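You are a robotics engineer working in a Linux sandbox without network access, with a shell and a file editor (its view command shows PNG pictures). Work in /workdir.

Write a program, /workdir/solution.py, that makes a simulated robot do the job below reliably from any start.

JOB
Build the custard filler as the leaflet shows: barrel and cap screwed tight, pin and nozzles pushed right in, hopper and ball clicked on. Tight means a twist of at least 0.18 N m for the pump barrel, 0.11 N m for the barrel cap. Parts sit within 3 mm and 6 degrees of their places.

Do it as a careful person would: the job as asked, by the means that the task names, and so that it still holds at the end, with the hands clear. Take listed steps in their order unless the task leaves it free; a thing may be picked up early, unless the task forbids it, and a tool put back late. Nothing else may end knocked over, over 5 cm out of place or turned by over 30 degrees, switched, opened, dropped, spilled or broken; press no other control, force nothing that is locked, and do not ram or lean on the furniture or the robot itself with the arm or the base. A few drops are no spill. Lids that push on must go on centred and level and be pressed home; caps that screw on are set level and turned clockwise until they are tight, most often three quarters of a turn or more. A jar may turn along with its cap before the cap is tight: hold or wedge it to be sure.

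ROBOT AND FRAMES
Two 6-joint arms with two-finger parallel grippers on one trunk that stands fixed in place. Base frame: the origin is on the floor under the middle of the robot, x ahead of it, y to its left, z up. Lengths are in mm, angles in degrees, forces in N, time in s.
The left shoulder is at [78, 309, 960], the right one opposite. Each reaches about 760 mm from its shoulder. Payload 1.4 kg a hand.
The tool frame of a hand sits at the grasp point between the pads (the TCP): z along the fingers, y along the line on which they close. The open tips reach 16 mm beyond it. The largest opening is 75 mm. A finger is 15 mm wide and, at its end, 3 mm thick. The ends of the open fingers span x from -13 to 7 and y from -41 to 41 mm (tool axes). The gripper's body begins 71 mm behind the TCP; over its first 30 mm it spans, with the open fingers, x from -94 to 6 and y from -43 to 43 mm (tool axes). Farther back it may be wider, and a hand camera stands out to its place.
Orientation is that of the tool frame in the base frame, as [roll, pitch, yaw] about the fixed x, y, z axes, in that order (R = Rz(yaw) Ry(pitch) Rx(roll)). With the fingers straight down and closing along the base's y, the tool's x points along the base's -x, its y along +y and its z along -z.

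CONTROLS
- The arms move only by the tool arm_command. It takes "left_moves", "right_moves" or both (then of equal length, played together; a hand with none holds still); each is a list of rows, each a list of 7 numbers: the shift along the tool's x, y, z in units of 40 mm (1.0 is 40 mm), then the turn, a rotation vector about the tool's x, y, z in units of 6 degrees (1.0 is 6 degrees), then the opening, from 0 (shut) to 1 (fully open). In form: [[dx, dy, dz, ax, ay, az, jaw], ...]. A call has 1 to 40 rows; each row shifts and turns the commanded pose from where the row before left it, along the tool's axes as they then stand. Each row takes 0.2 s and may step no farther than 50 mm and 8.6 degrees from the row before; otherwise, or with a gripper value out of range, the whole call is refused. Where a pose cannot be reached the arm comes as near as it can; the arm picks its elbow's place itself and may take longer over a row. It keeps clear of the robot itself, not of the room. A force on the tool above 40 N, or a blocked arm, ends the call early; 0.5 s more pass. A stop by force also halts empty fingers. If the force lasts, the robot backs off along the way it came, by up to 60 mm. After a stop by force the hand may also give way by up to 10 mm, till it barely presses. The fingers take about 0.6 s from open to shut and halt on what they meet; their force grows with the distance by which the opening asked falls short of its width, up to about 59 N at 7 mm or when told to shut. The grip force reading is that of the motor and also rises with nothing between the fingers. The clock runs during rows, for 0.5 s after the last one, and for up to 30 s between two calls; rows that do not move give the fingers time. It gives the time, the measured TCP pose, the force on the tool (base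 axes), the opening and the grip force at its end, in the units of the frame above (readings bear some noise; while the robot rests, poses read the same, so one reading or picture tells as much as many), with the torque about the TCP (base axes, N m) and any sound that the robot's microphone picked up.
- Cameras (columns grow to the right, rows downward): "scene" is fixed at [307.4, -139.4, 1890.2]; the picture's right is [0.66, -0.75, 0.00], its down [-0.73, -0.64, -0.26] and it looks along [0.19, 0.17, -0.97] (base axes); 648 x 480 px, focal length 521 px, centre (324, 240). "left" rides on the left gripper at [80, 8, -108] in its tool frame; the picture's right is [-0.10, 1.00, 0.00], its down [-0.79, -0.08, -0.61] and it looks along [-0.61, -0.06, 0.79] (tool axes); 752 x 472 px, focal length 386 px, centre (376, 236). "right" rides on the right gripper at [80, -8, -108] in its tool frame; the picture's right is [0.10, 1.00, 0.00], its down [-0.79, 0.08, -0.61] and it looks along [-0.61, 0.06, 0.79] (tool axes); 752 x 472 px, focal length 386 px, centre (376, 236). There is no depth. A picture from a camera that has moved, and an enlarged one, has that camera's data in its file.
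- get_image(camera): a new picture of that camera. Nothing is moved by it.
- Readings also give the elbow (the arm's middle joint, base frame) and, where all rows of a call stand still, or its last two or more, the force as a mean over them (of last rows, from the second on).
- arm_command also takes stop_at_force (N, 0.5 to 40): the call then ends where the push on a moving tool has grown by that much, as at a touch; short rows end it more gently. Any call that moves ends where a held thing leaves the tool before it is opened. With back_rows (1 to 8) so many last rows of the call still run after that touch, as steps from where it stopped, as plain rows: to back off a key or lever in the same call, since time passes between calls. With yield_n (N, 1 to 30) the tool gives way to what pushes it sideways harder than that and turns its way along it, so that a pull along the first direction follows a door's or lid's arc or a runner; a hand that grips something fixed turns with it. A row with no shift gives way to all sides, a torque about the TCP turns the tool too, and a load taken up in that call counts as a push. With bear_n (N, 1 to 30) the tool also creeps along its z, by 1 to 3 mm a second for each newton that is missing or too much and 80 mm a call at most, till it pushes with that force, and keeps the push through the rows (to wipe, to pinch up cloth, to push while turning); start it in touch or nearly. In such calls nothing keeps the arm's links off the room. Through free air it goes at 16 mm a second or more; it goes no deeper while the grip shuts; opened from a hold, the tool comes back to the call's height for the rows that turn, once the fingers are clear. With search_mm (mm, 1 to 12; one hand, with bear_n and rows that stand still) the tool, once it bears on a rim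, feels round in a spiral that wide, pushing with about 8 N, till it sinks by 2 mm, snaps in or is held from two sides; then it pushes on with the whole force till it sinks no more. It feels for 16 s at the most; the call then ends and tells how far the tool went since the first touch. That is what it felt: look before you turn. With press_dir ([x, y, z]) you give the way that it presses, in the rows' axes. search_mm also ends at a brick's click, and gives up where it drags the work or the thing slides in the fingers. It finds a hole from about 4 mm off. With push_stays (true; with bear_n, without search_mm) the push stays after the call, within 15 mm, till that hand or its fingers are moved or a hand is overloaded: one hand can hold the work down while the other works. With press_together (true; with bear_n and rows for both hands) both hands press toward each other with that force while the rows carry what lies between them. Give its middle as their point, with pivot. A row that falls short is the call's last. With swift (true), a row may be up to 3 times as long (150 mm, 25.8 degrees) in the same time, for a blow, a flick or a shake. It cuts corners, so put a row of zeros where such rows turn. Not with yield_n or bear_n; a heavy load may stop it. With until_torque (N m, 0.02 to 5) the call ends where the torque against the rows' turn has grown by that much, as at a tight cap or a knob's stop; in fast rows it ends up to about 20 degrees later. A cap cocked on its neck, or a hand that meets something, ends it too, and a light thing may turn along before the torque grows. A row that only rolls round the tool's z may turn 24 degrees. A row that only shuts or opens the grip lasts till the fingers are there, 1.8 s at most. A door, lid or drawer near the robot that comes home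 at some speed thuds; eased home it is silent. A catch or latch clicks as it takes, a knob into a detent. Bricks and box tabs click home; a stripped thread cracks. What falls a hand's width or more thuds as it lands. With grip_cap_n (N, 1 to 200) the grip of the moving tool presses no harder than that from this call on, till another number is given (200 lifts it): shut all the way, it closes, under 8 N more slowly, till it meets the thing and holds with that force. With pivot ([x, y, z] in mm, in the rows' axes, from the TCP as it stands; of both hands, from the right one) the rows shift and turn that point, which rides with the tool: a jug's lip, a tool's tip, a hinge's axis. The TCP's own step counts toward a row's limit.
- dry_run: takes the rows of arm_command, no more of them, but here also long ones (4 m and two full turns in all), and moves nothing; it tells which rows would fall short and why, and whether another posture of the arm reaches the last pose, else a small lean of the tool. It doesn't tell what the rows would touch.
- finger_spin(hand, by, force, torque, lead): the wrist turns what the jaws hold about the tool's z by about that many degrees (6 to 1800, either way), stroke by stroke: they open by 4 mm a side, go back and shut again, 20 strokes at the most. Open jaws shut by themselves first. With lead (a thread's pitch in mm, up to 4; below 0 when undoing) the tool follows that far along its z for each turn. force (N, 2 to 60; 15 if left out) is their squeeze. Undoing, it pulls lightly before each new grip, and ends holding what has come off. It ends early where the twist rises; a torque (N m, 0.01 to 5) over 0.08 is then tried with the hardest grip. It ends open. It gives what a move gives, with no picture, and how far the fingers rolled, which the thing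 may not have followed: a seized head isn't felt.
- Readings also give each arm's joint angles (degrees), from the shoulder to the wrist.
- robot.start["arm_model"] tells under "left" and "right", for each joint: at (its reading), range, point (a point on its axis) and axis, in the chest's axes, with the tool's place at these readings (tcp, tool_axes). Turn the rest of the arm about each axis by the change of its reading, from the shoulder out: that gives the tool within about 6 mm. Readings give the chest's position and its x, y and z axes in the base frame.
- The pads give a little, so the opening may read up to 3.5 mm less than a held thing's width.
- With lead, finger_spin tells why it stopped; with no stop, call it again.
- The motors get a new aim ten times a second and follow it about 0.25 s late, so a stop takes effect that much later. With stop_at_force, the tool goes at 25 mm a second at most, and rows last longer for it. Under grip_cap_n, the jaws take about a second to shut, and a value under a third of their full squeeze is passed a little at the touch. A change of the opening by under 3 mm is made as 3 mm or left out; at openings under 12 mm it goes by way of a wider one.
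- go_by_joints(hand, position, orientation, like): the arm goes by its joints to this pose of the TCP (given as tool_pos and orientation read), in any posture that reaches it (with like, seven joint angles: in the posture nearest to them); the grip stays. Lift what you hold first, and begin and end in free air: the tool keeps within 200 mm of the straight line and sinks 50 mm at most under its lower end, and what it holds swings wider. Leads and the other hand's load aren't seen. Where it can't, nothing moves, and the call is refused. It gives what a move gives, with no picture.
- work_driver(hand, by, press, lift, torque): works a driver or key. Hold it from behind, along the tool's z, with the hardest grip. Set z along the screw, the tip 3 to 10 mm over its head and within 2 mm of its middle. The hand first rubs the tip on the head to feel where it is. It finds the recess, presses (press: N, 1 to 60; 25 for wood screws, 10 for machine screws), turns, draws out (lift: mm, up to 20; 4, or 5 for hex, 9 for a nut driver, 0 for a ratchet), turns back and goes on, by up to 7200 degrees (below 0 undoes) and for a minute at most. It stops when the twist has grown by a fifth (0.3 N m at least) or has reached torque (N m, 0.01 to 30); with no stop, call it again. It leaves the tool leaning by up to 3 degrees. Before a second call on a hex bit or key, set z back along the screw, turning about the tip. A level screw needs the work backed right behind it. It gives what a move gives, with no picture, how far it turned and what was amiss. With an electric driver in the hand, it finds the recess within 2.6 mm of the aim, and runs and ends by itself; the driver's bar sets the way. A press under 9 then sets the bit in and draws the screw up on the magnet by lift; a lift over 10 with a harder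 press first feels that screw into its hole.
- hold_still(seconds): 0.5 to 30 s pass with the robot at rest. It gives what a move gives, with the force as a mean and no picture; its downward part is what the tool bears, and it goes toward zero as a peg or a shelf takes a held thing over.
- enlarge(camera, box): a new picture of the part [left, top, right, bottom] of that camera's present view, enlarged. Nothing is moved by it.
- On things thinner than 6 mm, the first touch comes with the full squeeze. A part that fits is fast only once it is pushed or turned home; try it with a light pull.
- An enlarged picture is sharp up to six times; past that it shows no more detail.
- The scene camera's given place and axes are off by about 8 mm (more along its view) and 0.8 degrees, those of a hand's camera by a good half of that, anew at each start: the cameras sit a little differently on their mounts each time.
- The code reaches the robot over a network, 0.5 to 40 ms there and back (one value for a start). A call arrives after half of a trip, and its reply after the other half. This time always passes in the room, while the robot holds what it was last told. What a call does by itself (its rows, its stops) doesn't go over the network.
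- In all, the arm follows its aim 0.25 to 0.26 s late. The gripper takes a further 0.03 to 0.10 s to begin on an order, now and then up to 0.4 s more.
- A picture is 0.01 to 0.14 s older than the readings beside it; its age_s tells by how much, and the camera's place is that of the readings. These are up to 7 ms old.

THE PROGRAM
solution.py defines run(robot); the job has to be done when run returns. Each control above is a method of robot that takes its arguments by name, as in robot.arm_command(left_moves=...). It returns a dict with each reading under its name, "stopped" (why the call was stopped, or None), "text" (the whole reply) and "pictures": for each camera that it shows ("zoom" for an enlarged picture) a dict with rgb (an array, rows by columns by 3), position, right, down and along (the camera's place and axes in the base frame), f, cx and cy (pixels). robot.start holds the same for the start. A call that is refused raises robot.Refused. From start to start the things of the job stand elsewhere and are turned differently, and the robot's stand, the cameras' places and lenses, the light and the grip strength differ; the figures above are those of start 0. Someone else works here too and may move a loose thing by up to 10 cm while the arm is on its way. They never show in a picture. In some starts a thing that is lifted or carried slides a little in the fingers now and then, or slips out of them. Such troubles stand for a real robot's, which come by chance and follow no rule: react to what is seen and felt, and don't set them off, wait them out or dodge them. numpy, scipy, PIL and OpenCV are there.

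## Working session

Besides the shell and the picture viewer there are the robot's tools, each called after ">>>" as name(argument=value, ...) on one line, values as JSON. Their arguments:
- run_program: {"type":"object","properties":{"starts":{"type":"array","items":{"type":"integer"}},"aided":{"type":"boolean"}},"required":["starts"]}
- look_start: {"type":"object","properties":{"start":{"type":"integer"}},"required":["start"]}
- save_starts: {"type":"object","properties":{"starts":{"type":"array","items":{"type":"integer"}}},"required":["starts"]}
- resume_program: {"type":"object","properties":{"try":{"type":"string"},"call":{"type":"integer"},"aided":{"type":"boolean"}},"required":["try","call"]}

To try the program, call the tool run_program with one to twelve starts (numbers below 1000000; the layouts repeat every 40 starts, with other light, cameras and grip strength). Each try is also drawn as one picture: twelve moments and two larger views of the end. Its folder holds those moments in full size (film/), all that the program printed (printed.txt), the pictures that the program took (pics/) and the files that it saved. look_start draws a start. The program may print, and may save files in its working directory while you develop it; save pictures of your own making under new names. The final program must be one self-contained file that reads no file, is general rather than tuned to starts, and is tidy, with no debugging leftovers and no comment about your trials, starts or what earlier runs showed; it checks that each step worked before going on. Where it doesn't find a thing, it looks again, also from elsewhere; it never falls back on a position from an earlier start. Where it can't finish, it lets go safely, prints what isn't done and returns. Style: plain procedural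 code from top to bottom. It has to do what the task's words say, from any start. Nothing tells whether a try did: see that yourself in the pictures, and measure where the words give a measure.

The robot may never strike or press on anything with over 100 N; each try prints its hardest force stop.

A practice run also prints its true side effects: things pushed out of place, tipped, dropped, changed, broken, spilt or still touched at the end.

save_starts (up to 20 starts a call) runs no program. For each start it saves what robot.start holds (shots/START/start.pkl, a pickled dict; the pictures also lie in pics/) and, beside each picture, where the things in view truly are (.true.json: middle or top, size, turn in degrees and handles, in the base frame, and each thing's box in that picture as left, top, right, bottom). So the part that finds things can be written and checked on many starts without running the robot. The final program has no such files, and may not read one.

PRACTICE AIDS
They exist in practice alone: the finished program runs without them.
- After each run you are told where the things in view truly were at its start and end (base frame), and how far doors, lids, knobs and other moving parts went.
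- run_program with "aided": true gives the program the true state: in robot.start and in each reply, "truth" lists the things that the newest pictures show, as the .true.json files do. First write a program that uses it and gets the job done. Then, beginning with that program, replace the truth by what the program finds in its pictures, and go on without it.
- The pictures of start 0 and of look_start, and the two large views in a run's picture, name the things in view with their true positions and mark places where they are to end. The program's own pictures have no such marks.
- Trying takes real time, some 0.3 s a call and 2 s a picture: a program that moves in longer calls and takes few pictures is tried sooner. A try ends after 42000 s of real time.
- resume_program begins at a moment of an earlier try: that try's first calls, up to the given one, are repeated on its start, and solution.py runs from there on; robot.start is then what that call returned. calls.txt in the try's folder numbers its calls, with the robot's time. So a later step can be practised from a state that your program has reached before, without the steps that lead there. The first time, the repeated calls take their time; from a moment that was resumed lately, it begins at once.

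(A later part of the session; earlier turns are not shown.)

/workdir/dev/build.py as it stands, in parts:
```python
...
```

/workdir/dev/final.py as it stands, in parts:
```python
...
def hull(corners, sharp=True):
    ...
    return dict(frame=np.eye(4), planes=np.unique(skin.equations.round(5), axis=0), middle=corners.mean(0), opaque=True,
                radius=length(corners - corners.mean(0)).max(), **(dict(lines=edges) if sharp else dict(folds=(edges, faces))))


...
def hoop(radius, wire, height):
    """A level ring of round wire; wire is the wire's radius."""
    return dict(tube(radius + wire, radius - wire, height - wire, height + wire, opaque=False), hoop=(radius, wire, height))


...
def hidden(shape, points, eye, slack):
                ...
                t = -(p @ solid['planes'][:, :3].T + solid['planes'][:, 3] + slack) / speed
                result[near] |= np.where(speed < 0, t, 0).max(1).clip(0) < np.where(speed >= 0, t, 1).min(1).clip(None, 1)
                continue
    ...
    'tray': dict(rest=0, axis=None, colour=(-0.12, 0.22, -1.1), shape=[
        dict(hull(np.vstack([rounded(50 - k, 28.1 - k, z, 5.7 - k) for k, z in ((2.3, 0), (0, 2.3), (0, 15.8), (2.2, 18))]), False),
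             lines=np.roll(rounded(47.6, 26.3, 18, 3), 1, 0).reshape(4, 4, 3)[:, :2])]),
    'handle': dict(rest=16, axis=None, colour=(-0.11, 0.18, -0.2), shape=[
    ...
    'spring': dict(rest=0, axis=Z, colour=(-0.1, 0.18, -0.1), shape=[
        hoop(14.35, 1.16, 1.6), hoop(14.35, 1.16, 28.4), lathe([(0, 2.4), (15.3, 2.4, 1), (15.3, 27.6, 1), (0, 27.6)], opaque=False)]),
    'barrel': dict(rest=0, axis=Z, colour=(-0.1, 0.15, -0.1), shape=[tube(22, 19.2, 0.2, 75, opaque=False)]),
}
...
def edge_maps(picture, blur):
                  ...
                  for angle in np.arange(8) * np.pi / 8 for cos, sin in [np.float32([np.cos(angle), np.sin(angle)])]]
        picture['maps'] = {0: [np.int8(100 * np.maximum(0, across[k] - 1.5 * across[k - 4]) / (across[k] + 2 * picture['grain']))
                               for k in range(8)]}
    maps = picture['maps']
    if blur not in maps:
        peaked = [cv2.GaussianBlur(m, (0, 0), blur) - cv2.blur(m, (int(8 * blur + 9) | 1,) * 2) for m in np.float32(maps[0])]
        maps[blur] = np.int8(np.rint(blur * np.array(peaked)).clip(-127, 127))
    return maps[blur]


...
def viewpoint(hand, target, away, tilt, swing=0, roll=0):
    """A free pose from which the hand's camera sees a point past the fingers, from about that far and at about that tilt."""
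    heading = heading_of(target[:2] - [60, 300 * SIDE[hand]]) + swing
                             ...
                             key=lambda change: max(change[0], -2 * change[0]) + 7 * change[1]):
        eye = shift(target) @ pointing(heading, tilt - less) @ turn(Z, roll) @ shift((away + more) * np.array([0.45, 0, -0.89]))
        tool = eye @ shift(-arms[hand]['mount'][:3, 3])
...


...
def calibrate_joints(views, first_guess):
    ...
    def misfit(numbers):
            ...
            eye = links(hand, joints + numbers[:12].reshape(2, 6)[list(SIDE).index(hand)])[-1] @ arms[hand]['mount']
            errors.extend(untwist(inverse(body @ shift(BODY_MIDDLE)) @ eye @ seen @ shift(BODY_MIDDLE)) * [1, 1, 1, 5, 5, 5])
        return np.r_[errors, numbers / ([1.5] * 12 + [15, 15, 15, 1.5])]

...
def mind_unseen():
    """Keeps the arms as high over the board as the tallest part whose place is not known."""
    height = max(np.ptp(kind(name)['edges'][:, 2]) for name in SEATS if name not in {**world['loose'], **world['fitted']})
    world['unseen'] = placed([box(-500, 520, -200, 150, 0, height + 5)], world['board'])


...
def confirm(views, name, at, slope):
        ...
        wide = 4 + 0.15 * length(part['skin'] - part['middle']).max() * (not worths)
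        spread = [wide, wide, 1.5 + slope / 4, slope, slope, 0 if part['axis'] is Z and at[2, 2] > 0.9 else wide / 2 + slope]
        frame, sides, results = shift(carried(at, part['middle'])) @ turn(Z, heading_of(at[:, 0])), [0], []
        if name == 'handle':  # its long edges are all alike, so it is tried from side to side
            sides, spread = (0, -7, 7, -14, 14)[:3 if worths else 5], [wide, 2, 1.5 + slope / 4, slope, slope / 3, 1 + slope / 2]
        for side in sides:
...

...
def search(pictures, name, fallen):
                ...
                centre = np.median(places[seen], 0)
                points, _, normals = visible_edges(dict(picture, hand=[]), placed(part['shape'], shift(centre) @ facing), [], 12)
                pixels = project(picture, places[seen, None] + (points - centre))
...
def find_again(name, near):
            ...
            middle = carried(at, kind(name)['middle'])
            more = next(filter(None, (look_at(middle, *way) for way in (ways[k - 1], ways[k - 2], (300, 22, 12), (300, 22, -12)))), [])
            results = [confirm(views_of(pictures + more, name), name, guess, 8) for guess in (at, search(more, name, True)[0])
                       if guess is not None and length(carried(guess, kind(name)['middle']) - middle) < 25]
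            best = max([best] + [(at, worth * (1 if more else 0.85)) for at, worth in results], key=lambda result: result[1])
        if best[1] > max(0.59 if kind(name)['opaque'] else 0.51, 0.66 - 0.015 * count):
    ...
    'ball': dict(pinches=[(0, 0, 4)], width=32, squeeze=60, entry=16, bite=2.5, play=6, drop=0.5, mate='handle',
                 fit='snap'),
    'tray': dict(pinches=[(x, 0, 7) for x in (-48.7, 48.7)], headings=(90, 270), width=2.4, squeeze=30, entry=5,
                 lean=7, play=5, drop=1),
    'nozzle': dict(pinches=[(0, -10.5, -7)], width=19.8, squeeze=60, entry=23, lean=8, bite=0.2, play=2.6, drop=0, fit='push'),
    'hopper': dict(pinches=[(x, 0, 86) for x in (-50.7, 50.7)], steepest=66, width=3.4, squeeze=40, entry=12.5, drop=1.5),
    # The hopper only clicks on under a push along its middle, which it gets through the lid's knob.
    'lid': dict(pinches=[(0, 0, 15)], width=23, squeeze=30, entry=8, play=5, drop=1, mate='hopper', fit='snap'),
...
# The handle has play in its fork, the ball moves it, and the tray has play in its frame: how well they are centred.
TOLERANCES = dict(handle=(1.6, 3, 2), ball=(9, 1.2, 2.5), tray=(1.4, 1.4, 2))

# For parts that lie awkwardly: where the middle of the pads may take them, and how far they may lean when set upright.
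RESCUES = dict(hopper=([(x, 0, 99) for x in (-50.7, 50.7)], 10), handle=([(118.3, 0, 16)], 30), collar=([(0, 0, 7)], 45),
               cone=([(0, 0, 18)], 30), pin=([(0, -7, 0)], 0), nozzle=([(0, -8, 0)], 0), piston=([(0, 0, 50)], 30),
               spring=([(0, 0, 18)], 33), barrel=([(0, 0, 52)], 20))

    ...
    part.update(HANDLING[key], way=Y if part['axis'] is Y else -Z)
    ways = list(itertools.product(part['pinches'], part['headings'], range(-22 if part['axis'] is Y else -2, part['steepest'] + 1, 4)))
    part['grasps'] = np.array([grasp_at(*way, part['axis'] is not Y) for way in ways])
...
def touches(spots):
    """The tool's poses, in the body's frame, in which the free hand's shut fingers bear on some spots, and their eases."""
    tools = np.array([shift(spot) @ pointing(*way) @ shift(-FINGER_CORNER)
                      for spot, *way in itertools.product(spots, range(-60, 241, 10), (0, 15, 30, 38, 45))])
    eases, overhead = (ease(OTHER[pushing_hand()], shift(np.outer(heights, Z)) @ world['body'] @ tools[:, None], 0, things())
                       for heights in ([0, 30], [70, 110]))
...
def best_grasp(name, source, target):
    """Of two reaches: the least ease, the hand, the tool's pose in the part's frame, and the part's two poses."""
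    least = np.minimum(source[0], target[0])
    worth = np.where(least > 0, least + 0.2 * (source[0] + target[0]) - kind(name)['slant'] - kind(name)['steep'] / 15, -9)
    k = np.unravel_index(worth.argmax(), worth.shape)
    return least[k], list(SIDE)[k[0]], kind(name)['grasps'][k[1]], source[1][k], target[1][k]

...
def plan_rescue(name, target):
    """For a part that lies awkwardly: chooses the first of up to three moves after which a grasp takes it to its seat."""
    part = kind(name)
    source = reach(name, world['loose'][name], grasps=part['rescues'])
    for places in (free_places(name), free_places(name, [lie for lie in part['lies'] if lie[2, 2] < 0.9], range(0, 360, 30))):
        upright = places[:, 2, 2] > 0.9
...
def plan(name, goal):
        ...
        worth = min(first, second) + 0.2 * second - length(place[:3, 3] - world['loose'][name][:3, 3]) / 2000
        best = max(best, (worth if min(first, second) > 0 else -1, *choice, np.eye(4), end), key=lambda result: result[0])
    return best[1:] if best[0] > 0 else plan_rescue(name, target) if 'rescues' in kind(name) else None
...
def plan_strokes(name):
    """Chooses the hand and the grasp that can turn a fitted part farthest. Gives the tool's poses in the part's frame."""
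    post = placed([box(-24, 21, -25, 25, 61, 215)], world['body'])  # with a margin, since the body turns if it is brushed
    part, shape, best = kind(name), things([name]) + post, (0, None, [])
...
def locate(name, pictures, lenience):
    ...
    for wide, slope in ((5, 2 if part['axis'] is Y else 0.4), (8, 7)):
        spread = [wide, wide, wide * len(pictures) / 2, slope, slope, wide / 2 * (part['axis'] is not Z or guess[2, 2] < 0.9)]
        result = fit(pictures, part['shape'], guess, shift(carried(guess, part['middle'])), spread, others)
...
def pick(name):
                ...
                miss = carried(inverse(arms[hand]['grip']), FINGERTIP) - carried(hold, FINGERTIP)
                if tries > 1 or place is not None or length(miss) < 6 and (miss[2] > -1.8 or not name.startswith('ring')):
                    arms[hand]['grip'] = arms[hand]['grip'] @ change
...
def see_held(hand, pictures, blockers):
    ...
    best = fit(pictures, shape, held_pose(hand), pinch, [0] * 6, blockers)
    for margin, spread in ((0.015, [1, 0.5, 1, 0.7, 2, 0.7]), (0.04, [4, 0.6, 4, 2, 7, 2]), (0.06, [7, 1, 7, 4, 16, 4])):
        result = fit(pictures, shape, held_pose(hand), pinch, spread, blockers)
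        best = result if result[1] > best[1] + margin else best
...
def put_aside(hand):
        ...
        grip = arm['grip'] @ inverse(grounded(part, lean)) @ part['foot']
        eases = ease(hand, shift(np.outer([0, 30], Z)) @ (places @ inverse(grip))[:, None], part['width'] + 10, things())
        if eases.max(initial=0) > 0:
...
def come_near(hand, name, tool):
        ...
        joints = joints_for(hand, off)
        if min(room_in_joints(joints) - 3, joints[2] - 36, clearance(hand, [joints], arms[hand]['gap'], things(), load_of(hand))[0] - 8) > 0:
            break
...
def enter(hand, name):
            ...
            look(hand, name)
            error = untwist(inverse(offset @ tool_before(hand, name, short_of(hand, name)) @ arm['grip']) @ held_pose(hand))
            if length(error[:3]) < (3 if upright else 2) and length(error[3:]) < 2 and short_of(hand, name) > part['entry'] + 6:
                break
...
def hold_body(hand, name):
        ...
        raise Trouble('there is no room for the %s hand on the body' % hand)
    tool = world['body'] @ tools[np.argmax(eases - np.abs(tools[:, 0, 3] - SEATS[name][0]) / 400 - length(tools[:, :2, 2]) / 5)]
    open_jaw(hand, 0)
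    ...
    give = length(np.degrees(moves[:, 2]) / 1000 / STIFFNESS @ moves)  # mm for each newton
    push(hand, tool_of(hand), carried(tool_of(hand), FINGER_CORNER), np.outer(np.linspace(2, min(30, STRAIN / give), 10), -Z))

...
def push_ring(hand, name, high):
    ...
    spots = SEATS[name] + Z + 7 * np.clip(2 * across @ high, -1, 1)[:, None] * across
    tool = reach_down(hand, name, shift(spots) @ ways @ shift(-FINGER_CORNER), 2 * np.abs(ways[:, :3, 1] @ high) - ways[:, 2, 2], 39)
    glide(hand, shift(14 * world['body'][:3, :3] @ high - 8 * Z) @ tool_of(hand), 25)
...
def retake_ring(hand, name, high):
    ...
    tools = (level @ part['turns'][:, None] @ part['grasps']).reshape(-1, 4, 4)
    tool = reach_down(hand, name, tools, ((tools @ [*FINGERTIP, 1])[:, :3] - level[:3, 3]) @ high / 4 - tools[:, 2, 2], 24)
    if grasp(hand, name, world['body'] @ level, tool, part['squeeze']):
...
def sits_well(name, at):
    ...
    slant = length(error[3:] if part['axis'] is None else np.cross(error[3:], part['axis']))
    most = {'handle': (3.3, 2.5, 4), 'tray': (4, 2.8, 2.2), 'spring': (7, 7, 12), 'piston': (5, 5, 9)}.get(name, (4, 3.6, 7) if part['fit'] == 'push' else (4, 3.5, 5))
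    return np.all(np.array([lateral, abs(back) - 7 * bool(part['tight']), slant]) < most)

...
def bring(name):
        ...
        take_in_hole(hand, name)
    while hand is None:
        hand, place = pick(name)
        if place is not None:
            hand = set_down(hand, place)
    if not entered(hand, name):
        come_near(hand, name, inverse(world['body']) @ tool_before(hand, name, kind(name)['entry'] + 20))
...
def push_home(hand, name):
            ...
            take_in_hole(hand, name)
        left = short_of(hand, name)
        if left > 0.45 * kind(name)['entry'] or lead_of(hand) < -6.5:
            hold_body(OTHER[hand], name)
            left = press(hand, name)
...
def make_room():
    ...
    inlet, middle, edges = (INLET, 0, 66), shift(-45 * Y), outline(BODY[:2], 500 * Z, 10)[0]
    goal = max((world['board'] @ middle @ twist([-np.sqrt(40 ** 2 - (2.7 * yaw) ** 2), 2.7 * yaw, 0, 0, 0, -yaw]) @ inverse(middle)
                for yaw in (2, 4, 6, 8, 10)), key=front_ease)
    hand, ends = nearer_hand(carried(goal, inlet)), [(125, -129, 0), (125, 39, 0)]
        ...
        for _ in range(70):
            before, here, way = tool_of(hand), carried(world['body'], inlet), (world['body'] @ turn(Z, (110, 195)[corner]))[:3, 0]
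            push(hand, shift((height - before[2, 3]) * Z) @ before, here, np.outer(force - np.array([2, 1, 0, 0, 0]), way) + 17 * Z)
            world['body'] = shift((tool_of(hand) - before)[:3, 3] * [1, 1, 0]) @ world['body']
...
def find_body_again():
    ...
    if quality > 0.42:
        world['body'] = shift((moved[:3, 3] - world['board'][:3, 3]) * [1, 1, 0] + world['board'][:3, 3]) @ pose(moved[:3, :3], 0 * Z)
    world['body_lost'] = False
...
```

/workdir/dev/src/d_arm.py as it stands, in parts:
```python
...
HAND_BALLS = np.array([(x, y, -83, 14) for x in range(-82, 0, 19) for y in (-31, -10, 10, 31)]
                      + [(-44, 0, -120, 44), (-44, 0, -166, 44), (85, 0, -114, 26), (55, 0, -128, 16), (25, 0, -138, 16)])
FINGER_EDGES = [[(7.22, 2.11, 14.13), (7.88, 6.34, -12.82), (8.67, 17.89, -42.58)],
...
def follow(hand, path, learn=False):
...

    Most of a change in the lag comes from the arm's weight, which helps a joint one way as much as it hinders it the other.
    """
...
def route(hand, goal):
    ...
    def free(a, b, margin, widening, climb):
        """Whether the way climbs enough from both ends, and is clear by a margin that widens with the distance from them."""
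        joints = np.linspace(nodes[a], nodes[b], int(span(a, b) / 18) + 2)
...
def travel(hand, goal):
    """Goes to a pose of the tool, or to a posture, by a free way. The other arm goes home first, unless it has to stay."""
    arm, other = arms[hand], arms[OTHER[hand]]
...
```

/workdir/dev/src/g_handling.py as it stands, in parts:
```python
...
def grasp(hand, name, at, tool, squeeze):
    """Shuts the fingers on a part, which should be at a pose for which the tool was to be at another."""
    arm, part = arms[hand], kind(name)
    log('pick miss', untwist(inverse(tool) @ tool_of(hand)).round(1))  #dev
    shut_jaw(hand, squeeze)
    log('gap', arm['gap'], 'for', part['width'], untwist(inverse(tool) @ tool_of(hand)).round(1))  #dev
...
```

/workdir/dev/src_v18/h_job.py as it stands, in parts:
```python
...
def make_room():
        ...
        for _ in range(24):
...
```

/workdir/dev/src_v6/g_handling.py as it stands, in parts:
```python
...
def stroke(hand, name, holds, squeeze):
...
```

```bash
cd /workdir/dev; cp -r src src_v20; cat > e2.py <<'E'
from ed import sub
A,B,C,D,E,F,G,H='a_geometry.py','b_kit.py','c_vision.py','d_arm.py','e_looking.py','f_planning.py','g_handling.py','h_job.py'
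sub(A,'''                radius=length(corners - corners.mean(0)).max(), **(dict(lines=edges) if sharp else dict(folds=(edges, faces))))''',
'''                radius=length(corners - corners.mean(0)).max(),
                **(dict(lines=edges) if sharp else dict(folds=(edges, faces))))''')
sub(A,'''    return dict(tube(radius + wire, radius - wire, height - wire, height + wire, opaque=False), hoop=(radius, wire, height))''',
'''    solid = tube(radius + wire, radius - wire, height - wire, height + wire, opaque=False)
    return dict(solid, hoop=(radius, wire, height))''')
sub(A,'''                result[near] |= np.where(speed < 0, t, 0).max(1).clip(0) < np.where(speed >= 0, t, 1).min(1).clip(None, 1)''',
'''                enters, leaves = np.where(speed < 0, t, 0).max(1), np.where(speed >= 0, t, 1).min(1)
                result[near] |= enters.clip(0) < leaves.clip(None, 1)''')
sub(B,'''        dict(hull(np.vstack([rounded(50 - k, 28.1 - k, z, 5.7 - k) for k, z in ((2.3, 0), (0, 2.3), (0, 15.8), (2.2, 18))]), False),''',
'''        dict(hull(np.vstack([rounded(50 - k, 28.1 - k, z, 5.7 - k)
                             for k, z in ((2.3, 0), (0, 2.3), (0, 15.8), (2.2, 18))]), False),''')
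sub(B,'''hoop(14.35, 1.16, 28.4), lathe(''','''hoop(14.35, 1.16, 28.4),
        lathe(''')
sub(C,'''        picture['maps'] = {0: [np.int8(100 * np.maximum(0, across[k] - 1.5 * across[k - 4]) / (across[k] + 2 * picture['grain']))
                               for k in range(8)]}''','''        picture['maps'] = {0: [np.int8(100 * np.maximum(0, across[k] - 1.5 * across[k - 4])
                                       / (across[k] + 2 * picture['grain'])) for k in range(8)]}''')
sub(C,'''(int(8 * blur + 9) | 1,) * 2) for m in np.float32(maps[0])]''','''(int(8 * blur + 9) | 1,) * 2)
                  for m in np.float32(maps[0])]''')
sub(D,'''                      + [(-44, 0, -120, 44), (-44, 0, -166, 44), (85, 0, -114, 26), (55, 0, -128, 16), (25, 0, -138, 16)])''',
'''                      + [(-44, 0, -120, 44), (-44, 0, -166, 44)]
                      + [(85, 0, -114, 26), (55, 0, -128, 16), (25, 0, -138, 16)])''')
sub(D,'''    Most of a change in the lag comes from the arm's weight, which helps a joint one way as much as it hinders it the other.''',
'''    Most of a change in the lag comes from the arm's weight, which helps a joint one way and hinders it the other.''')
sub(D,'''"""Whether the way climbs enough from both ends, and is clear by a margin that widens with the distance from them."""''',
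'''"""Whether the way climbs enough from both ends, and is clear by a margin that widens away from them."""''')
sub(D,'''"""Goes to a pose of the tool, or to a posture, by a free way. The other arm goes home first, unless it has to stay."""''',
'''"""Goes to a pose of the tool, or home, by a free way. The other arm goes home first, unless it has to stay."""''')
sub(E,'''"""A free pose from which the hand's camera sees a point past the fingers, from about that far and at about that tilt."""''',
'''"""A free pose from which the hand's camera sees a point past the fingers, at about that distance and tilt."""''')
sub(E,'''        eye = shift(target) @ pointing(heading, tilt - less) @ turn(Z, roll) @ shift((away + more) * np.array([0.45, 0, -0.89]))''',
'''        facing = pointing(heading, tilt - less) @ turn(Z, roll)
        eye = shift(target) @ facing @ shift((away + more) * np.array([0.45, 0, -0.89]))''')
sub(E,'''            errors.extend(untwist(inverse(body @ shift(BODY_MIDDLE)) @ eye @ seen @ shift(BODY_MIDDLE)) * [1, 1, 1, 5, 5, 5])''',
'''            error = untwist(inverse(body @ shift(BODY_MIDDLE)) @ eye @ seen @ shift(BODY_MIDDLE))
            errors.extend(error * [1, 1, 1, 5, 5, 5])''')
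sub(E,'''    height = max(np.ptp(kind(name)['edges'][:, 2]) for name in SEATS if name not in {**world['loose'], **world['fitted']})''',
'''    known = {**world['loose'], **world['fitted']}
    height = max(np.ptp(kind(name)['edges'][:, 2]) for name in SEATS if name not in known)''')
sub(E,'''        spread = [wide, wide, 1.5 + slope / 4, slope, slope, 0 if part['axis'] is Z and at[2, 2] > 0.9 else wide / 2 + slope]''',
'''        spin = 0 if part['axis'] is Z and at[2, 2] > 0.9 else wide / 2 + slope
        spread = [wide, wide, 1.5 + slope / 4, slope, slope, spin]''')
sub(E,'''            sides, spread = (0, -7, 7, -14, 14)[:3 if worths else 5], [wide, 2, 1.5 + slope / 4, slope, slope / 3, 1 + slope / 2]''',
'''            sides = (0, -7, 7, -14, 14)[:3 if worths else 5]
            spread = [wide, 2, 1.5 + slope / 4, slope, slope / 3, 1 + slope / 2]''')
sub(E,'''                points, _, normals = visible_edges(dict(picture, hand=[]), placed(part['shape'], shift(centre) @ facing), [], 12)''',
'''                shape = placed(part['shape'], shift(centre) @ facing)
                points, _, normals = visible_edges(dict(picture, hand=[]), shape, [], 12)''')
sub(E,'''            more = next(filter(None, (look_at(middle, *way) for way in (ways[k - 1], ways[k - 2], (300, 22, 12), (300, 22, -12)))), [])
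            results = [confirm(views_of(pictures + more, name), name, guess, 8) for guess in (at, search(more, name, True)[0])
                       if guess is not None and length(carried(guess, kind(name)['middle']) - middle) < 25]
            best = max([best] + [(at, worth * (1 if more else 0.85)) for at, worth in results], key=lambda result: result[1])''',
'''            other_ways = ways[k - 1], ways[k - 2], (300, 22, 12), (300, 22, -12)
            more = next(filter(None, (look_at(middle, *way) for way in other_ways)), [])
            results = [confirm(views_of(pictures + more, name), name, guess, 8)
                       for guess in (at, search(more, name, True)[0])
                       if guess is not None and length(carried(guess, kind(name)['middle']) - middle) < 25]
            best = max([best] + [(at, worth * (1 if more else 0.85)) for at, worth in results],
                       key=lambda result: result[1])''')
sub(F,'''lean=8, bite=0.2, play=2.6, drop=0, fit='push'),''','''lean=8, bite=0.2, play=2.6, drop=0,
                   fit='push'),''')
sub(F,'''squeeze=40, entry=12.5, drop=1.5),''','''squeeze=40, entry=12.5,
                   drop=1.5),''')
sub(F,'''RESCUES = dict(hopper=([(x, 0, 99) for x in (-50.7, 50.7)], 10), handle=([(118.3, 0, 16)], 30), collar=([(0, 0, 7)], 45),
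               cone=([(0, 0, 18)], 30), pin=([(0, -7, 0)], 0), nozzle=([(0, -8, 0)], 0), piston=([(0, 0, 50)], 30),
               spring=([(0, 0, 18)], 33), barrel=([(0, 0, 52)], 20))''','''RESCUES = dict(hopper=([(x, 0, 99) for x in (-50.7, 50.7)], 10), handle=([(118.3, 0, 16)], 30),
               collar=([(0, 0, 7)], 45), cone=([(0, 0, 18)], 30), pin=([(0, -7, 0)], 0), nozzle=([(0, -8, 0)], 0),
               piston=([(0, 0, 50)], 30), spring=([(0, 0, 18)], 33), barrel=([(0, 0, 52)], 20))''')
sub(F,'''    ways = list(itertools.product(part['pinches'], part['headings'], range(-22 if part['axis'] is Y else -2, part['steepest'] + 1, 4)))''',
'''    tilts = range(-22 if part['axis'] is Y else -2, part['steepest'] + 1, 4)
    ways = list(itertools.product(part['pinches'], part['headings'], tilts))''')
sub(F,'''"""The tool's poses, in the body's frame, in which the free hand's shut fingers bear on some spots, and their eases."""''',
'''"""The poses, in the body's frame, in which the free hand's shut fingers bear on some spots, and their eases."""''')
sub(F,'''    eases, overhead = (ease(OTHER[pushing_hand()], shift(np.outer(heights, Z)) @ world['body'] @ tools[:, None], 0, things())''',
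'''    helper = OTHER[pushing_hand()]
    eases, overhead = (ease(helper, shift(np.outer(heights, Z)) @ world['body'] @ tools[:, None], 0, things())''')
sub(F,'''    least = np.minimum(source[0], target[0])
    worth = np.where(least > 0, least + 0.2 * (source[0] + target[0]) - kind(name)['slant'] - kind(name)['steep'] / 15, -9)
    k = np.unravel_index(worth.argmax(), worth.shape)
    return least[k], list(SIDE)[k[0]], kind(name)['grasps'][k[1]], source[1][k], target[1][k]''','''    part, least = kind(name), np.minimum(source[0], target[0])
    worth = np.where(least > 0, least + 0.2 * (source[0] + target[0]) - part['slant'] - part['steep'] / 15, -9)
    k = np.unravel_index(worth.argmax(), worth.shape)
    return least[k], list(SIDE)[k[0]], part['grasps'][k[1]], source[1][k], target[1][k]''')
sub(F,'''"""For a part that lies awkwardly: chooses the first of up to three moves after which a grasp takes it to its seat."""''',
'''"""For a part that lies awkwardly: the first of up to three moves after which a grasp takes it to its seat."""''')
sub(F,'''    for places in (free_places(name), free_places(name, [lie for lie in part['lies'] if lie[2, 2] < 0.9], range(0, 360, 30))):''',
'''    fallen = [lie for lie in part['lies'] if lie[2, 2] < 0.9]
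    for places in (free_places(name), free_places(name, fallen, range(0, 360, 30))):''')
sub(F,'''        best = max(best, (worth if min(first, second) > 0 else -1, *choice, np.eye(4), end), key=lambda result: result[0])''',
'''        if min(first, second) > 0 and worth > best[0]:
            best = worth, *choice, np.eye(4), end''')
sub(F,'''"""Chooses the hand and the grasp that can turn a fitted part farthest. Gives the tool's poses in the part's frame."""
    post = placed([box(-24, 21, -25, 25, 61, 215)], world['body'])  # with a margin, since the body turns if it is brushed''',
'''"""Chooses the hand that can turn a fitted part farthest, and gives the tool's poses in the part's frame."""
    post = placed([box(-24, 21, -25, 25, 61, 215)], world['body'])  # with a margin: the body turns if it is brushed''')
sub(G,'''        spread = [wide, wide, wide * len(pictures) / 2, slope, slope, wide / 2 * (part['axis'] is not Z or guess[2, 2] < 0.9)]''',
'''        spin = 0 if part['axis'] is Z and guess[2, 2] >= 0.9 else wide / 2
        spread = [wide, wide, wide * len(pictures) / 2, slope, slope, spin]''')
sub(G,'''                if tries > 1 or place is not None or length(miss) < 6 and (miss[2] > -1.8 or not name.startswith('ring')):''',
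'''                as_planned = length(miss) < 6 and (miss[2] > -1.8 or not name.startswith('ring'))
                if as_planned or tries > 1 or place is not None:''')
sub(G,'''    for margin, spread in ((0.015, [1, 0.5, 1, 0.7, 2, 0.7]), (0.04, [4, 0.6, 4, 2, 7, 2]), (0.06, [7, 1, 7, 4, 16, 4])):''',
'''    for margin, spread in ((0.015, [1, 0.5, 1, 0.7, 2, 0.7]), (0.04, [4, 0.6, 4, 2, 7, 2]),
                           (0.06, [7, 1, 7, 4, 16, 4])):''')
sub(G,'''        eases = ease(hand, shift(np.outer([0, 30], Z)) @ (places @ inverse(grip))[:, None], part['width'] + 10, things())''',
'''        tools = shift(np.outer([0, 30], Z)) @ (places @ inverse(grip))[:, None]
        eases = ease(hand, tools, part['width'] + 10, things())''')
sub(G,'''        if min(room_in_joints(joints) - 3, joints[2] - 36, clearance(hand, [joints], arms[hand]['gap'], things(), load_of(hand))[0] - 8) > 0:''',
'''        free = clearance(hand, [joints], arms[hand]['gap'], things(), load_of(hand))[0]
        if room_in_joints(joints) > 3 and joints[2] > 36 and free > 8:''')
sub(G,'''            error = untwist(inverse(offset @ tool_before(hand, name, short_of(hand, name)) @ arm['grip']) @ held_pose(hand))
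            if length(error[:3]) < (3 if upright else 2) and length(error[3:]) < 2 and short_of(hand, name) > part['entry'] + 6:''',
'''            left = short_of(hand, name)
            error = untwist(inverse(offset @ tool_before(hand, name, left) @ arm['grip']) @ held_pose(hand))
            if length(error[:3]) < (3 if upright else 2) and length(error[3:]) < 2 and left > part['entry'] + 6:''')
sub(G,'''    tool = world['body'] @ tools[np.argmax(eases - np.abs(tools[:, 0, 3] - SEATS[name][0]) / 400 - length(tools[:, :2, 2]) / 5)]''',
'''    worths = eases - np.abs(tools[:, 0, 3] - SEATS[name][0]) / 400 - length(tools[:, :2, 2]) / 5
    tool = world['body'] @ tools[worths.argmax()]''')
sub(G,'''    push(hand, tool_of(hand), carried(tool_of(hand), FINGER_CORNER), np.outer(np.linspace(2, min(30, STRAIN / give), 10), -Z))''',
'''    forces = np.outer(np.linspace(2, min(30, STRAIN / give), 10), -Z)
    push(hand, tool_of(hand), carried(tool_of(hand), FINGER_CORNER), forces)''')
sub(G,'''    tool = reach_down(hand, name, shift(spots) @ ways @ shift(-FINGER_CORNER), 2 * np.abs(ways[:, :3, 1] @ high) - ways[:, 2, 2], 39)''',
'''    merits = 2 * np.abs(ways[:, :3, 1] @ high) - ways[:, 2, 2]
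    tool = reach_down(hand, name, shift(spots) @ ways @ shift(-FINGER_CORNER), merits, 39)''')
sub(G,'''    tool = reach_down(hand, name, tools, ((tools @ [*FINGERTIP, 1])[:, :3] - level[:3, 3]) @ high / 4 - tools[:, 2, 2], 24)''',
'''    merits = ((tools @ [*FINGERTIP, 1])[:, :3] - level[:3, 3]) @ high / 4 - tools[:, 2, 2]
    tool = reach_down(hand, name, tools, merits, 24)''')
sub(G,'''    most = {'handle': (3.3, 2.5, 4), 'tray': (4, 2.8, 2.2), 'spring': (7, 7, 12), 'piston': (5, 5, 9)}.get(name, (4, 3.6, 7) if part['fit'] == 'push' else (4, 3.5, 5))
''','''    most = LEEWAYS.get(name, (4, 3.6, 7) if part['fit'] == 'push' else (4, 3.5, 5))
''')
sub(F,'''tray=(1.4, 1.4, 2))
''','''tray=(1.4, 1.4, 2))

# How far aside, back and askew these parts may seem while they rest in their seats with nothing on top of them yet.
LEEWAYS = dict(handle=(3.3, 2.5, 4), tray=(4, 2.8, 2.2), spring=(7, 7, 12), piston=(5, 5, 9))
''')
sub(F,'''fit='snap'),
}


# The handle''','''fit='snap'),
}

# The handle''')
sub(H,'''    goal = max((world['board'] @ middle @ twist([-np.sqrt(40 ** 2 - (2.7 * yaw) ** 2), 2.7 * yaw, 0, 0, 0, -yaw]) @ inverse(middle)
                for yaw in (2, 4, 6, 8, 10)), key=front_ease)''','''    moves = [twist([-np.sqrt(40 ** 2 - (2.7 * yaw) ** 2), 2.7 * yaw, 0, 0, 0, -yaw]) for yaw in (2, 4, 6, 8, 10)]
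    goal = max((world['board'] @ middle @ move @ inverse(middle) for move in moves), key=front_ease)''')
sub(H,'''            before, here, way = tool_of(hand), carried(world['body'], inlet), (world['body'] @ turn(Z, (110, 195)[corner]))[:3, 0]
            push(hand, shift((height - before[2, 3]) * Z) @ before, here, np.outer(force - np.array([2, 1, 0, 0, 0]), way) + 17 * Z)''',
'''            before, here = tool_of(hand), carried(world['body'], inlet)
            way = (world['body'] @ turn(Z, (110, 195)[corner]))[:3, 0]
            forces = np.outer(force - np.array([2, 1, 0, 0, 0]), way) + 17 * Z
            push(hand, shift((height - before[2, 3]) * Z) @ before, here, forces)''')
sub(H,'''        world['body'] = shift((moved[:3, 3] - world['board'][:3, 3]) * [1, 1, 0] + world['board'][:3, 3]) @ pose(moved[:3, :3], 0 * Z)''',
'''        world['body'] = pose(moved[:3, :3], [*moved[:2, 3], world['board'][2, 3]])''')
sub(G,'''    while hand is None:
        hand, place = pick(name)
        if place is not None:
            hand = set_down(hand, place)
''','''    for _ in range(6 * (hand is None)):
        hand, place = pick(name)
        if place is None:
            break
        set_down(hand, place)
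    if not arms[hand]['held']:
        raise Trouble('no grasp takes the %s to its seat' % name)
''')
E
python3 e2.py; python3 build.py; grep -n '.\{121,\}' src/*.py | grep -v '#dev$' | cut -c1-200; python3 -m pyflakes final.py 2>&1 | head; python3 -c "import final"; python3 t60.py | tail -3; python3 t63.py | head -2; grep -n '#' final.py | cut -c1-170
```

```text
python3.13: No module named pyflakes
[[ 304.9 -419.1  799.4]
 [ 296.9 -468.1  858.9]
 [ 296.9 -403.1  818.9]]
89.97 [('nozzle 1', np.float64(1.09), np.int64(11)), ('nozzle 2', np.float64(0.66), np.int64(4))] 0.36
89.97 [('nozzle 1', np.float64(1.09), np.int64(11)), ('nozzle 2', np.float64(0.66), np.int64(4))] 0.36
23:# ---------------------------------------------------------------- poses
75:# ---------------------------------------------------------------- shapes: lists of convex or turned solids
229:# ---------------------------------------------------------------- the kit
245:# Upright parts have their origin in the middle of their foot, the handle in its hole, and the pin and the nozzles
246:# in the shoulder that seats, with y along the way in. rest: the origin's height over the board. axis: what the part
247:# is round about. colour: the logarithms of red / green, blue / green and brightness, each against the board's wood.
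306:# The tilts about x in which a part may lie after a fall.
318:# ---------------------------------------------------------------- fitting shapes to pictures
319:# A picture carries its camera's pose in the base frame, and the shape of the hand that hides some of it.
471:# ---------------------------------------------------------------- the robot and the room
476:STIFFNESS = np.radians([80, 80, 80, 10, 10, 10])  # N m for each degree that a joint is short of its aim
478:STRAIN = 172  # an aim much farther than this from the tool counts as a blocked arm
499:# What the program knows. world: the poses of the body and the board, of the loose parts, and (in the body's frame)
500:# of the fitted ones. arms: each arm's aim, readings and calibration, and what it holds.
593:# ---------------------------------------------------------------- moving
594:# The joints are springs with friction. Each move therefore aims a little past its goal, by the lag that the joint
595:# last showed in that direction, and a push is made by aiming as far past the contact as the force takes.
603:        # The pose reading is finer than the angle readings, except where the elbow is almost straight.
640:            for either in arms.values():  # a stop drops the aims of both arms
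783:    cruise = world['board'][2, 3] + 125 + length(load).max(initial=20).clip(None, 70)  # over the tallest loose part
846:# ---------------------------------------------------------------- looking
1037:        if name == 'handle':  # its long edges are all alike, so it is tried from side to side
1069:    for level, rise in ((6, 11.6), (30, 50)):  # on the body's plate and block
1093:    return max(results, key=lambda result: max(result[1], 0.5), default=(None, 0))  # of poor fits, the likeliest place
1152:    for name in sorted(SEATS, key=lambda name: list(KIT).index(name.split()[0])):  # the plainest first
1161:# ---------------------------------------------------------------- choosing grasps
1166:# The leaflet's order, and each part's seat in the body's frame.
1173:# pinches: where the lowest corner of the fingers may take the part. headings: which way they may point in its frame.
1174:# steepest: how far they may tilt. width: across the pinch. squeeze: the grip's force.
1175:# entry: how far from its seat the part comes to the mouth. lean: how it leans there. step: how far aside it tries
1176:# if it sticks there. bite: how far past the mouth it counts as inside. play: how far off its line it may then seem.
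1177:# drop: how far from its seat it is let go. mate: the part that it goes into or onto.
1178:# fit: whether it is loose, pushed in or pressed till it snaps. tight: the twist that it is screwed to.
1199:    # The hopper only clicks on under a push along its middle, which it gets through the lid's knob.
1203:# The handle has play in its fork, the ball moves it, and the tray has play in its frame: how well they are centred.
1206:# How far aside, back and askew these parts may seem while they rest in their seats with nothing on top of them yet.
1209:# For parts that lie awkwardly: where the middle of the pads may take them, and how far they may lean when set upright.
1228:    # Steep fingers lie along the hopper's round rim as a chord. They only serve to fetch it from far off.
1235:    if key in ('spring', 'collar', 'barrel'):  # both ends are alike
1251:    room = np.minimum((room_in_joints(joints) - 2) / 18, (joints[..., 2] - 22) / 45).min(-1)  # a bent elbow is steadier
1294:    if seated and part['fit'] == 'push':  # one hand pushes, and leaves the other room to hold the body
1297:    elif seated and name in ('hopper', 'lid'):  # from so high up, the camera easily looks past the body
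1387:    post = placed([box(-24, 21, -25, 25, 61, 215)], world['body'])  # with a margin: the body turns if it is brushed
1402:# ---------------------------------------------------------------- taking parts up
1456:        if choice is None:  # it may have been seen wrongly
1468:        # It takes both pictures to tell how far off a see-through part is.
1502:    move_in_grip(hand, shift(-arm['pinched'][1] * Y))  # what is pinched stays midway between the fingers
1545:# ---------------------------------------------------------------- putting parts in
1704:            if part['mate'] == 'piston':  # the rod leans with the part that is now round it
1729:    # Only a hold on the plate's front keeps the pin's high push from tipping the body.
1739:    give = length(np.degrees(moves[:, 2]) / 1000 / STIFFNESS @ moves)  # mm for each newton
1818:    ups = Z - tools[:, 2, 1:2] * tools[:, :3, 1]  # square to the line on which the fingers close
1983:# ---------------------------------------------------------------- screwing
1999:    set_aim(hand, resting(hand))  # the aim drifts in long turns
2028:        if height > part['drop'] - 1:  # it has not caught its thread
2033:# ---------------------------------------------------------------- the job
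2059:            at = shift(-0.35 * force * way) @ world['body']  # the cameras take the arm's flex for a move of the body
2126:        if pressed:  # a hopper that has gone down without its click has to be lifted before it can click
```

```bash
cd /workdir/dev; cat > chk.py <<'E'
import symtable, builtins, final, ast, re
src=open('final.py').read()
used=set()
def walk(t):
    for s in t.get_symbols():
        if s.is_global() and s.is_referenced():
            used.add(s.get_name())
            if not hasattr(final,s.get_name()) and not hasattr(builtins,s.get_name()): print('undefined',s.get_name(),'in',t.get_name())
        if t.get_type()=='function' and s.is_local() and s.is_assigned() and not s.is_referenced() and s.get_name()!='_':
            fn=t.get_name()
            if not any(s.get_name() in [x.get_name() for x in c.get_symbols()] for c in t.get_children()): print('unused local',s.get_name(),'in',fn)
    for c in t.get_children(): walk(c)
walk(symtable.symtable(src,'f','exec'))
for n in vars(final):
    if not n.startswith('__') and len(re.findall(r'\b%s\b'%n,src))<2: print('unused',n)
E
python3 chk.py; python3 go.py
```

```text
undefined x in top
undefined y in top
undefined k in top
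undefined z in top
undefined tilt in top
undefined side in top
undefined piece in top
undefined way in top
undefined pad in top
undefined lean in top
unused local across in outline
unused local angle in outline
unused local smooth in gradients
unused local xx in edge_maps
unused local xy in edge_maps
unused local yy in edge_maps
unused local across in edge_maps
unused local shares in confirm
unused local step in search
unused local views in get_ready
unused local room in reach
unused local part in grasp
```

```bash
cd /workdir/dev; cat > e2.py <<'E'
from ed import sub
sub('g_handling.py','''    arm, part = arms[hand], kind(name)
    log('pick miss',''','''    arm = arms[hand]
    log('pick miss',''')
sub('g_handling.py',''''for', part['width'], untwist''',''''for', kind(name)['width'], untwist''')
E
python3 e2.py; python3 go.py; python3 chk.py | grep -v "in top"| grep grasp; head -c 300 ../solution.py
```

```text
import sys, types
for n,s in (('main','"""Builds the custard filler of the leaflet.\n\nThe hand cameras find each part by laying a model\'s edges on the picture. The same fit, with the part in the\nfingers and its seat in one view, steers it in, and afterwards tells whether it is home.\n\nLengths ar
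```

>>> run_program(starts=[85,87,88,89])

```text
start 85: the program ran to its end; ended at 1604 s after 1312 calls; force stops 0; side effects: none; picture: runs/090_start85/film.png
truly, at the start (base frame, mm): filler body middle [513.0, 43.0, 855.0], turned -92.0 degrees; valve cone middle [435.0, 293.0, 764.0], turned -92.0 degrees; seal ring middle [439.0, 453.0, 763.0], turned -92.0 degrees; valve cone middle [433.0, 233.0, 764.0], turned -92.0 degrees; seal ring middle [437.0, 368.0, 763.0], turned -92.0 degrees; return spring middle [558.0, -151.0, 767.0], turned -92.0 degrees; piston middle [524.0, 260.0, 788.0], turned -92.0 degrees; dose collar middle [556.0, -221.0, 759.0], turned -92.0 degrees; pump handle middle [638.0, -334.0, 776.0], turned -92.0 degrees; pivot pin middle [457.0, -303.0, 772.0], turned -92.0 degrees; drip catcher middle [642.0, -183.0, 761.0], turned -92.0 degrees; filling nozzle middle [458.0, -158.0, 772.0], turned -92.0 degrees; filling nozzle middle [456.0, -228.0, 772.0], turned -92.0 degrees; hopper top middle [635.0, 277.0, 767.0], turned -92.0 degrees; pump barrel middle [529.0, 440.0, 789.0], turned -92.0 degrees; barrel cap middle [526.0, 350.0, 761.0], turned -92.0 degrees
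truly, at the end (base frame, mm): filler body middle [516.0, 43.0, 855.0], turned -91.0 degrees; valve cone middle [559.0, -27.0, 834.0], turned -140.0 degrees; seal ring middle [559.0, -25.0, 818.0], turned -155.0 degrees; return spring middle [560.0, -25.0, 849.0], turned -77.0 degrees; piston middle [559.0, -26.0, 900.0], turned -103.0 degrees; dose collar middle [559.0, -26.0, 912.0], turned -129.0 degrees; pump handle middle [559.0, -15.0, 953.0], turned -91.0 degrees; pivot pin middle [557.0, 44.0, 945.0], turned -91.0 degrees; drip catcher middle [468.0, -12.0, 773.0], turned -91.0 degrees; filling nozzle middle [485.0, -39.0, 796.0], turned -91.0 degrees; filling nozzle middle [485.0, 11.0, 796.0], turned -92.0 degrees; hopper top middle [564.0, 123.0, 938.0], turned -121.0 degrees; pump barrel middle [559.0, -26.0, 859.0], turned -82.0 degrees; barrel cap middle [559.0, -26.0, 896.0], turned -106.0 degrees; ball grip middle [558.0, -74.0, 968.0], turned -68.0 degrees; custard hopper middle [563.0, 124.0, 876.0], turned -138.0 degrees
The custard filler is built.

start 87: the program ran to its end; ended at 1595 s after 1151 calls; force stops 2, the hardest at 40 N; side effects: none; picture: runs/090_start87/film.png
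truly, at the start (base frame, mm): filler body middle [512.0, -61.0, 855.0], turned -90.0 degrees; valve cone middle [425.0, 186.0, 764.0], turned -90.0 degrees; seal ring middle [424.0, 346.0, 763.0], turned -90.0 degrees; valve cone middle [425.0, 126.0, 764.0], turned -90.0 degrees; seal ring middle [424.0, 261.0, 763.0], turned -90.0 degrees; return spring middle [563.0, -253.0, 767.0], turned -90.0 degrees; piston middle [515.0, 156.0, 788.0], turned -90.0 degrees; dose collar middle [563.0, -323.0, 759.0], turned -90.0 degrees; pump handle middle [649.0, -433.0, 776.0], turned -90.0 degrees; pivot pin middle [467.0, -409.0, 772.0], turned -90.0 degrees; drip catcher middle [648.0, -283.0, 761.0], turned -90.0 degrees; filling nozzle middle [463.0, -264.0, 772.0], turned -90.0 degrees; filling nozzle middle [463.0, -334.0, 772.0], turned -90.0 degrees; hopper top middle [625.0, 177.0, 767.0], turned -90.0 degrees; pump barrel middle [514.0, 336.0, 789.0], turned -90.0 degrees; barrel cap middle [514.0, 246.0, 761.0], turned -90.0 degrees
truly, at the end (base frame, mm): filler body middle [512.0, -61.0, 855.0], turned -90.0 degrees; valve cone middle [557.0, -128.0, 834.0], turned -124.0 degrees; seal ring middle [558.0, -129.0, 818.0], turned -179.0 degrees; valve cone middle [556.0, 22.0, 834.0], turned -116.0 degrees; seal ring middle [555.0, 22.0, 818.0], turned -154.0 degrees; return spring middle [559.0, -127.0, 849.0], turned -64.0 degrees; piston middle [568.0, -120.0, 901.0], turned -108.0 degrees; dose collar middle [564.0, -323.0, 759.0], turned -90.0 degrees; pump handle middle [649.0, -433.0, 776.0], turned -90.0 degrees; pivot pin middle [467.0, -408.0, 772.0], turned -90.0 degrees; drip catcher middle [648.0, -283.0, 761.0], turned -90.0 degrees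; filling nozzle middle [463.0, -264.0, 772.0], turned -90.0 degrees; filling nozzle middle [464.0, -334.0, 772.0], turned -90.0 degrees; hopper top middle [625.0, 177.0, 767.0], turned -90.0 degrees; pump barrel middle [558.0, -128.0, 859.0], turned -120.0 degrees; barrel cap middle [710.0, 171.0, 758.0], turned 162.0 degrees
Stopped: the cap is out of reach.
Not done: cap, collar, handle, pin, ball, tray, nozzle 1, nozzle 2, hopper, lid.

start 88: the program ran to its end; ended at 1674 s after 1350 calls; force stops 0; side effects: none; picture: runs/090_start88/film.png
truly, at the start (base frame, mm): filler body middle [510.0, 33.0, 855.0], turned -90.0 degrees; valve cone middle [425.0, 280.0, 764.0], turned -90.0 degrees; seal ring middle [425.0, 440.0, 763.0], turned -90.0 degrees; valve cone middle [425.0, 220.0, 764.0], turned -90.0 degrees; seal ring middle [425.0, 355.0, 763.0], turned -90.0 degrees; return spring middle [560.0, -160.0, 767.0], turned -90.0 degrees; piston middle [515.0, 250.0, 788.0], turned -90.0 degrees; dose collar middle [560.0, -230.0, 759.0], turned -90.0 degrees; pump handle middle [645.0, -341.0, 776.0], turned -90.0 degrees; pivot pin middle [463.0, -315.0, 772.0], turned -90.0 degrees; drip catcher middle [645.0, -190.0, 761.0], turned -90.0 degrees; filling nozzle middle [460.0, -170.0, 772.0], turned -90.0 degrees; filling nozzle middle [460.0, -240.0, 772.0], turned -90.0 degrees; hopper top middle [625.0, 270.0, 767.0], turned -90.0 degrees; pump barrel middle [515.0, 430.0, 789.0], turned -90.0 degrees; barrel cap middle [515.0, 340.0, 761.0], turned -90.0 degrees
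truly, at the end (base frame, mm): filler body middle [513.0, 33.0, 855.0], turned -90.0 degrees; seal ring middle [557.0, -35.0, 818.0], turned -151.0 degrees; valve cone middle [557.0, -34.0, 834.0], turned -131.0 degrees; return spring middle [557.0, -36.0, 849.0], turned -78.0 degrees; piston middle [558.0, -35.0, 900.0], turned -107.0 degrees; dose collar middle [558.0, -35.0, 912.0], turned -127.0 degrees; pump handle middle [557.0, -25.0, 953.0], turned -90.0 degrees; pivot pin middle [554.0, 34.0, 945.0], turned -89.0 degrees; drip catcher middle [467.0, -24.0, 773.0], turned -90.0 degrees; filling nozzle middle [484.0, -50.0, 796.0], turned -90.0 degrees; filling nozzle middle [483.0, 0.0, 796.0], turned -90.0 degrees; hopper top middle [557.0, 115.0, 938.0], turned -113.0 degrees; pump barrel middle [558.0, -35.0, 859.0], turned -92.0 degrees; barrel cap middle [558.0, -35.0, 896.0], turned -110.0 degrees; ball grip middle [557.0, -84.0, 968.0], turned -66.0 degrees; custard hopper middle [558.0, 115.0, 876.0], turned -138.0 degrees
The custard filler is built.

start 89: the program ran to its end; ended at 1696 s after 1408 calls; force stops 0; side effects: none; picture: runs/090_start89/film.png
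truly, at the start (base frame, mm): filler body middle [500.0, 34.0, 855.0], turned -89.0 degrees; valve cone middle [410.0, 280.0, 764.0], turned -89.0 degrees; seal ring middle [406.0, 440.0, 763.0], turned -89.0 degrees; valve cone middle [411.0, 220.0, 764.0], turned -89.0 degrees; seal ring middle [408.0, 355.0, 763.0], turned -89.0 degrees; return spring middle [555.0, -157.0, 767.0], turned -89.0 degrees; piston middle [500.0, 252.0, 788.0], turned -89.0 degrees; dose collar middle [556.0, -227.0, 759.0], turned -89.0 degrees; pump handle middle [644.0, -335.0, 776.0], turned -89.0 degrees; pivot pin middle [461.0, -314.0, 772.0], turned -89.0 degrees; drip catcher middle [640.0, -185.0, 761.0], turned -89.0 degrees; filling nozzle middle [455.0, -169.0, 772.0], turned -89.0 degrees; filling nozzle middle [456.0, -239.0, 772.0], turned -89.0 degrees; hopper top middle [610.0, 274.0, 767.0], turned -89.0 degrees; pump barrel middle [496.0, 432.0, 789.0], turned -89.0 degrees; barrel cap middle [498.0, 342.0, 761.0], turned -89.0 degrees
truly, at the end (base frame, mm): filler body middle [504.0, 34.0, 855.0], turned -88.0 degrees; seal ring middle [550.0, -31.0, 818.0], turned -75.0 degrees; valve cone middle [551.0, -32.0, 834.0], turned -130.0 degrees; return spring middle [551.0, -30.0, 849.0], turned -44.0 degrees; piston middle [551.0, -31.0, 900.0], turned -109.0 degrees; dose collar middle [551.0, -32.0, 912.0], turned -126.0 degrees; pump handle middle [551.0, -21.0, 953.0], turned -88.0 degrees; pivot pin middle [546.0, 38.0, 945.0], turned -88.0 degrees; drip catcher middle [460.0, -23.0, 773.0], turned -88.0 degrees; filling nozzle middle [475.0, -49.0, 796.0], turned -88.0 degrees; filling nozzle middle [476.0, 1.0, 796.0], turned -89.0 degrees; hopper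 top middle [547.0, 118.0, 938.0], turned -106.0 degrees; pump barrel middle [551.0, -32.0, 859.0], turned -105.0 degrees; barrel cap middle [551.0, -32.0, 896.0], turned -104.0 degrees; ball grip middle [553.0, -81.0, 968.0], turned -64.0 degrees; custard hopper middle [547.0, 118.0, 876.0], turned -135.0 degrees
The custard filler is built.
```

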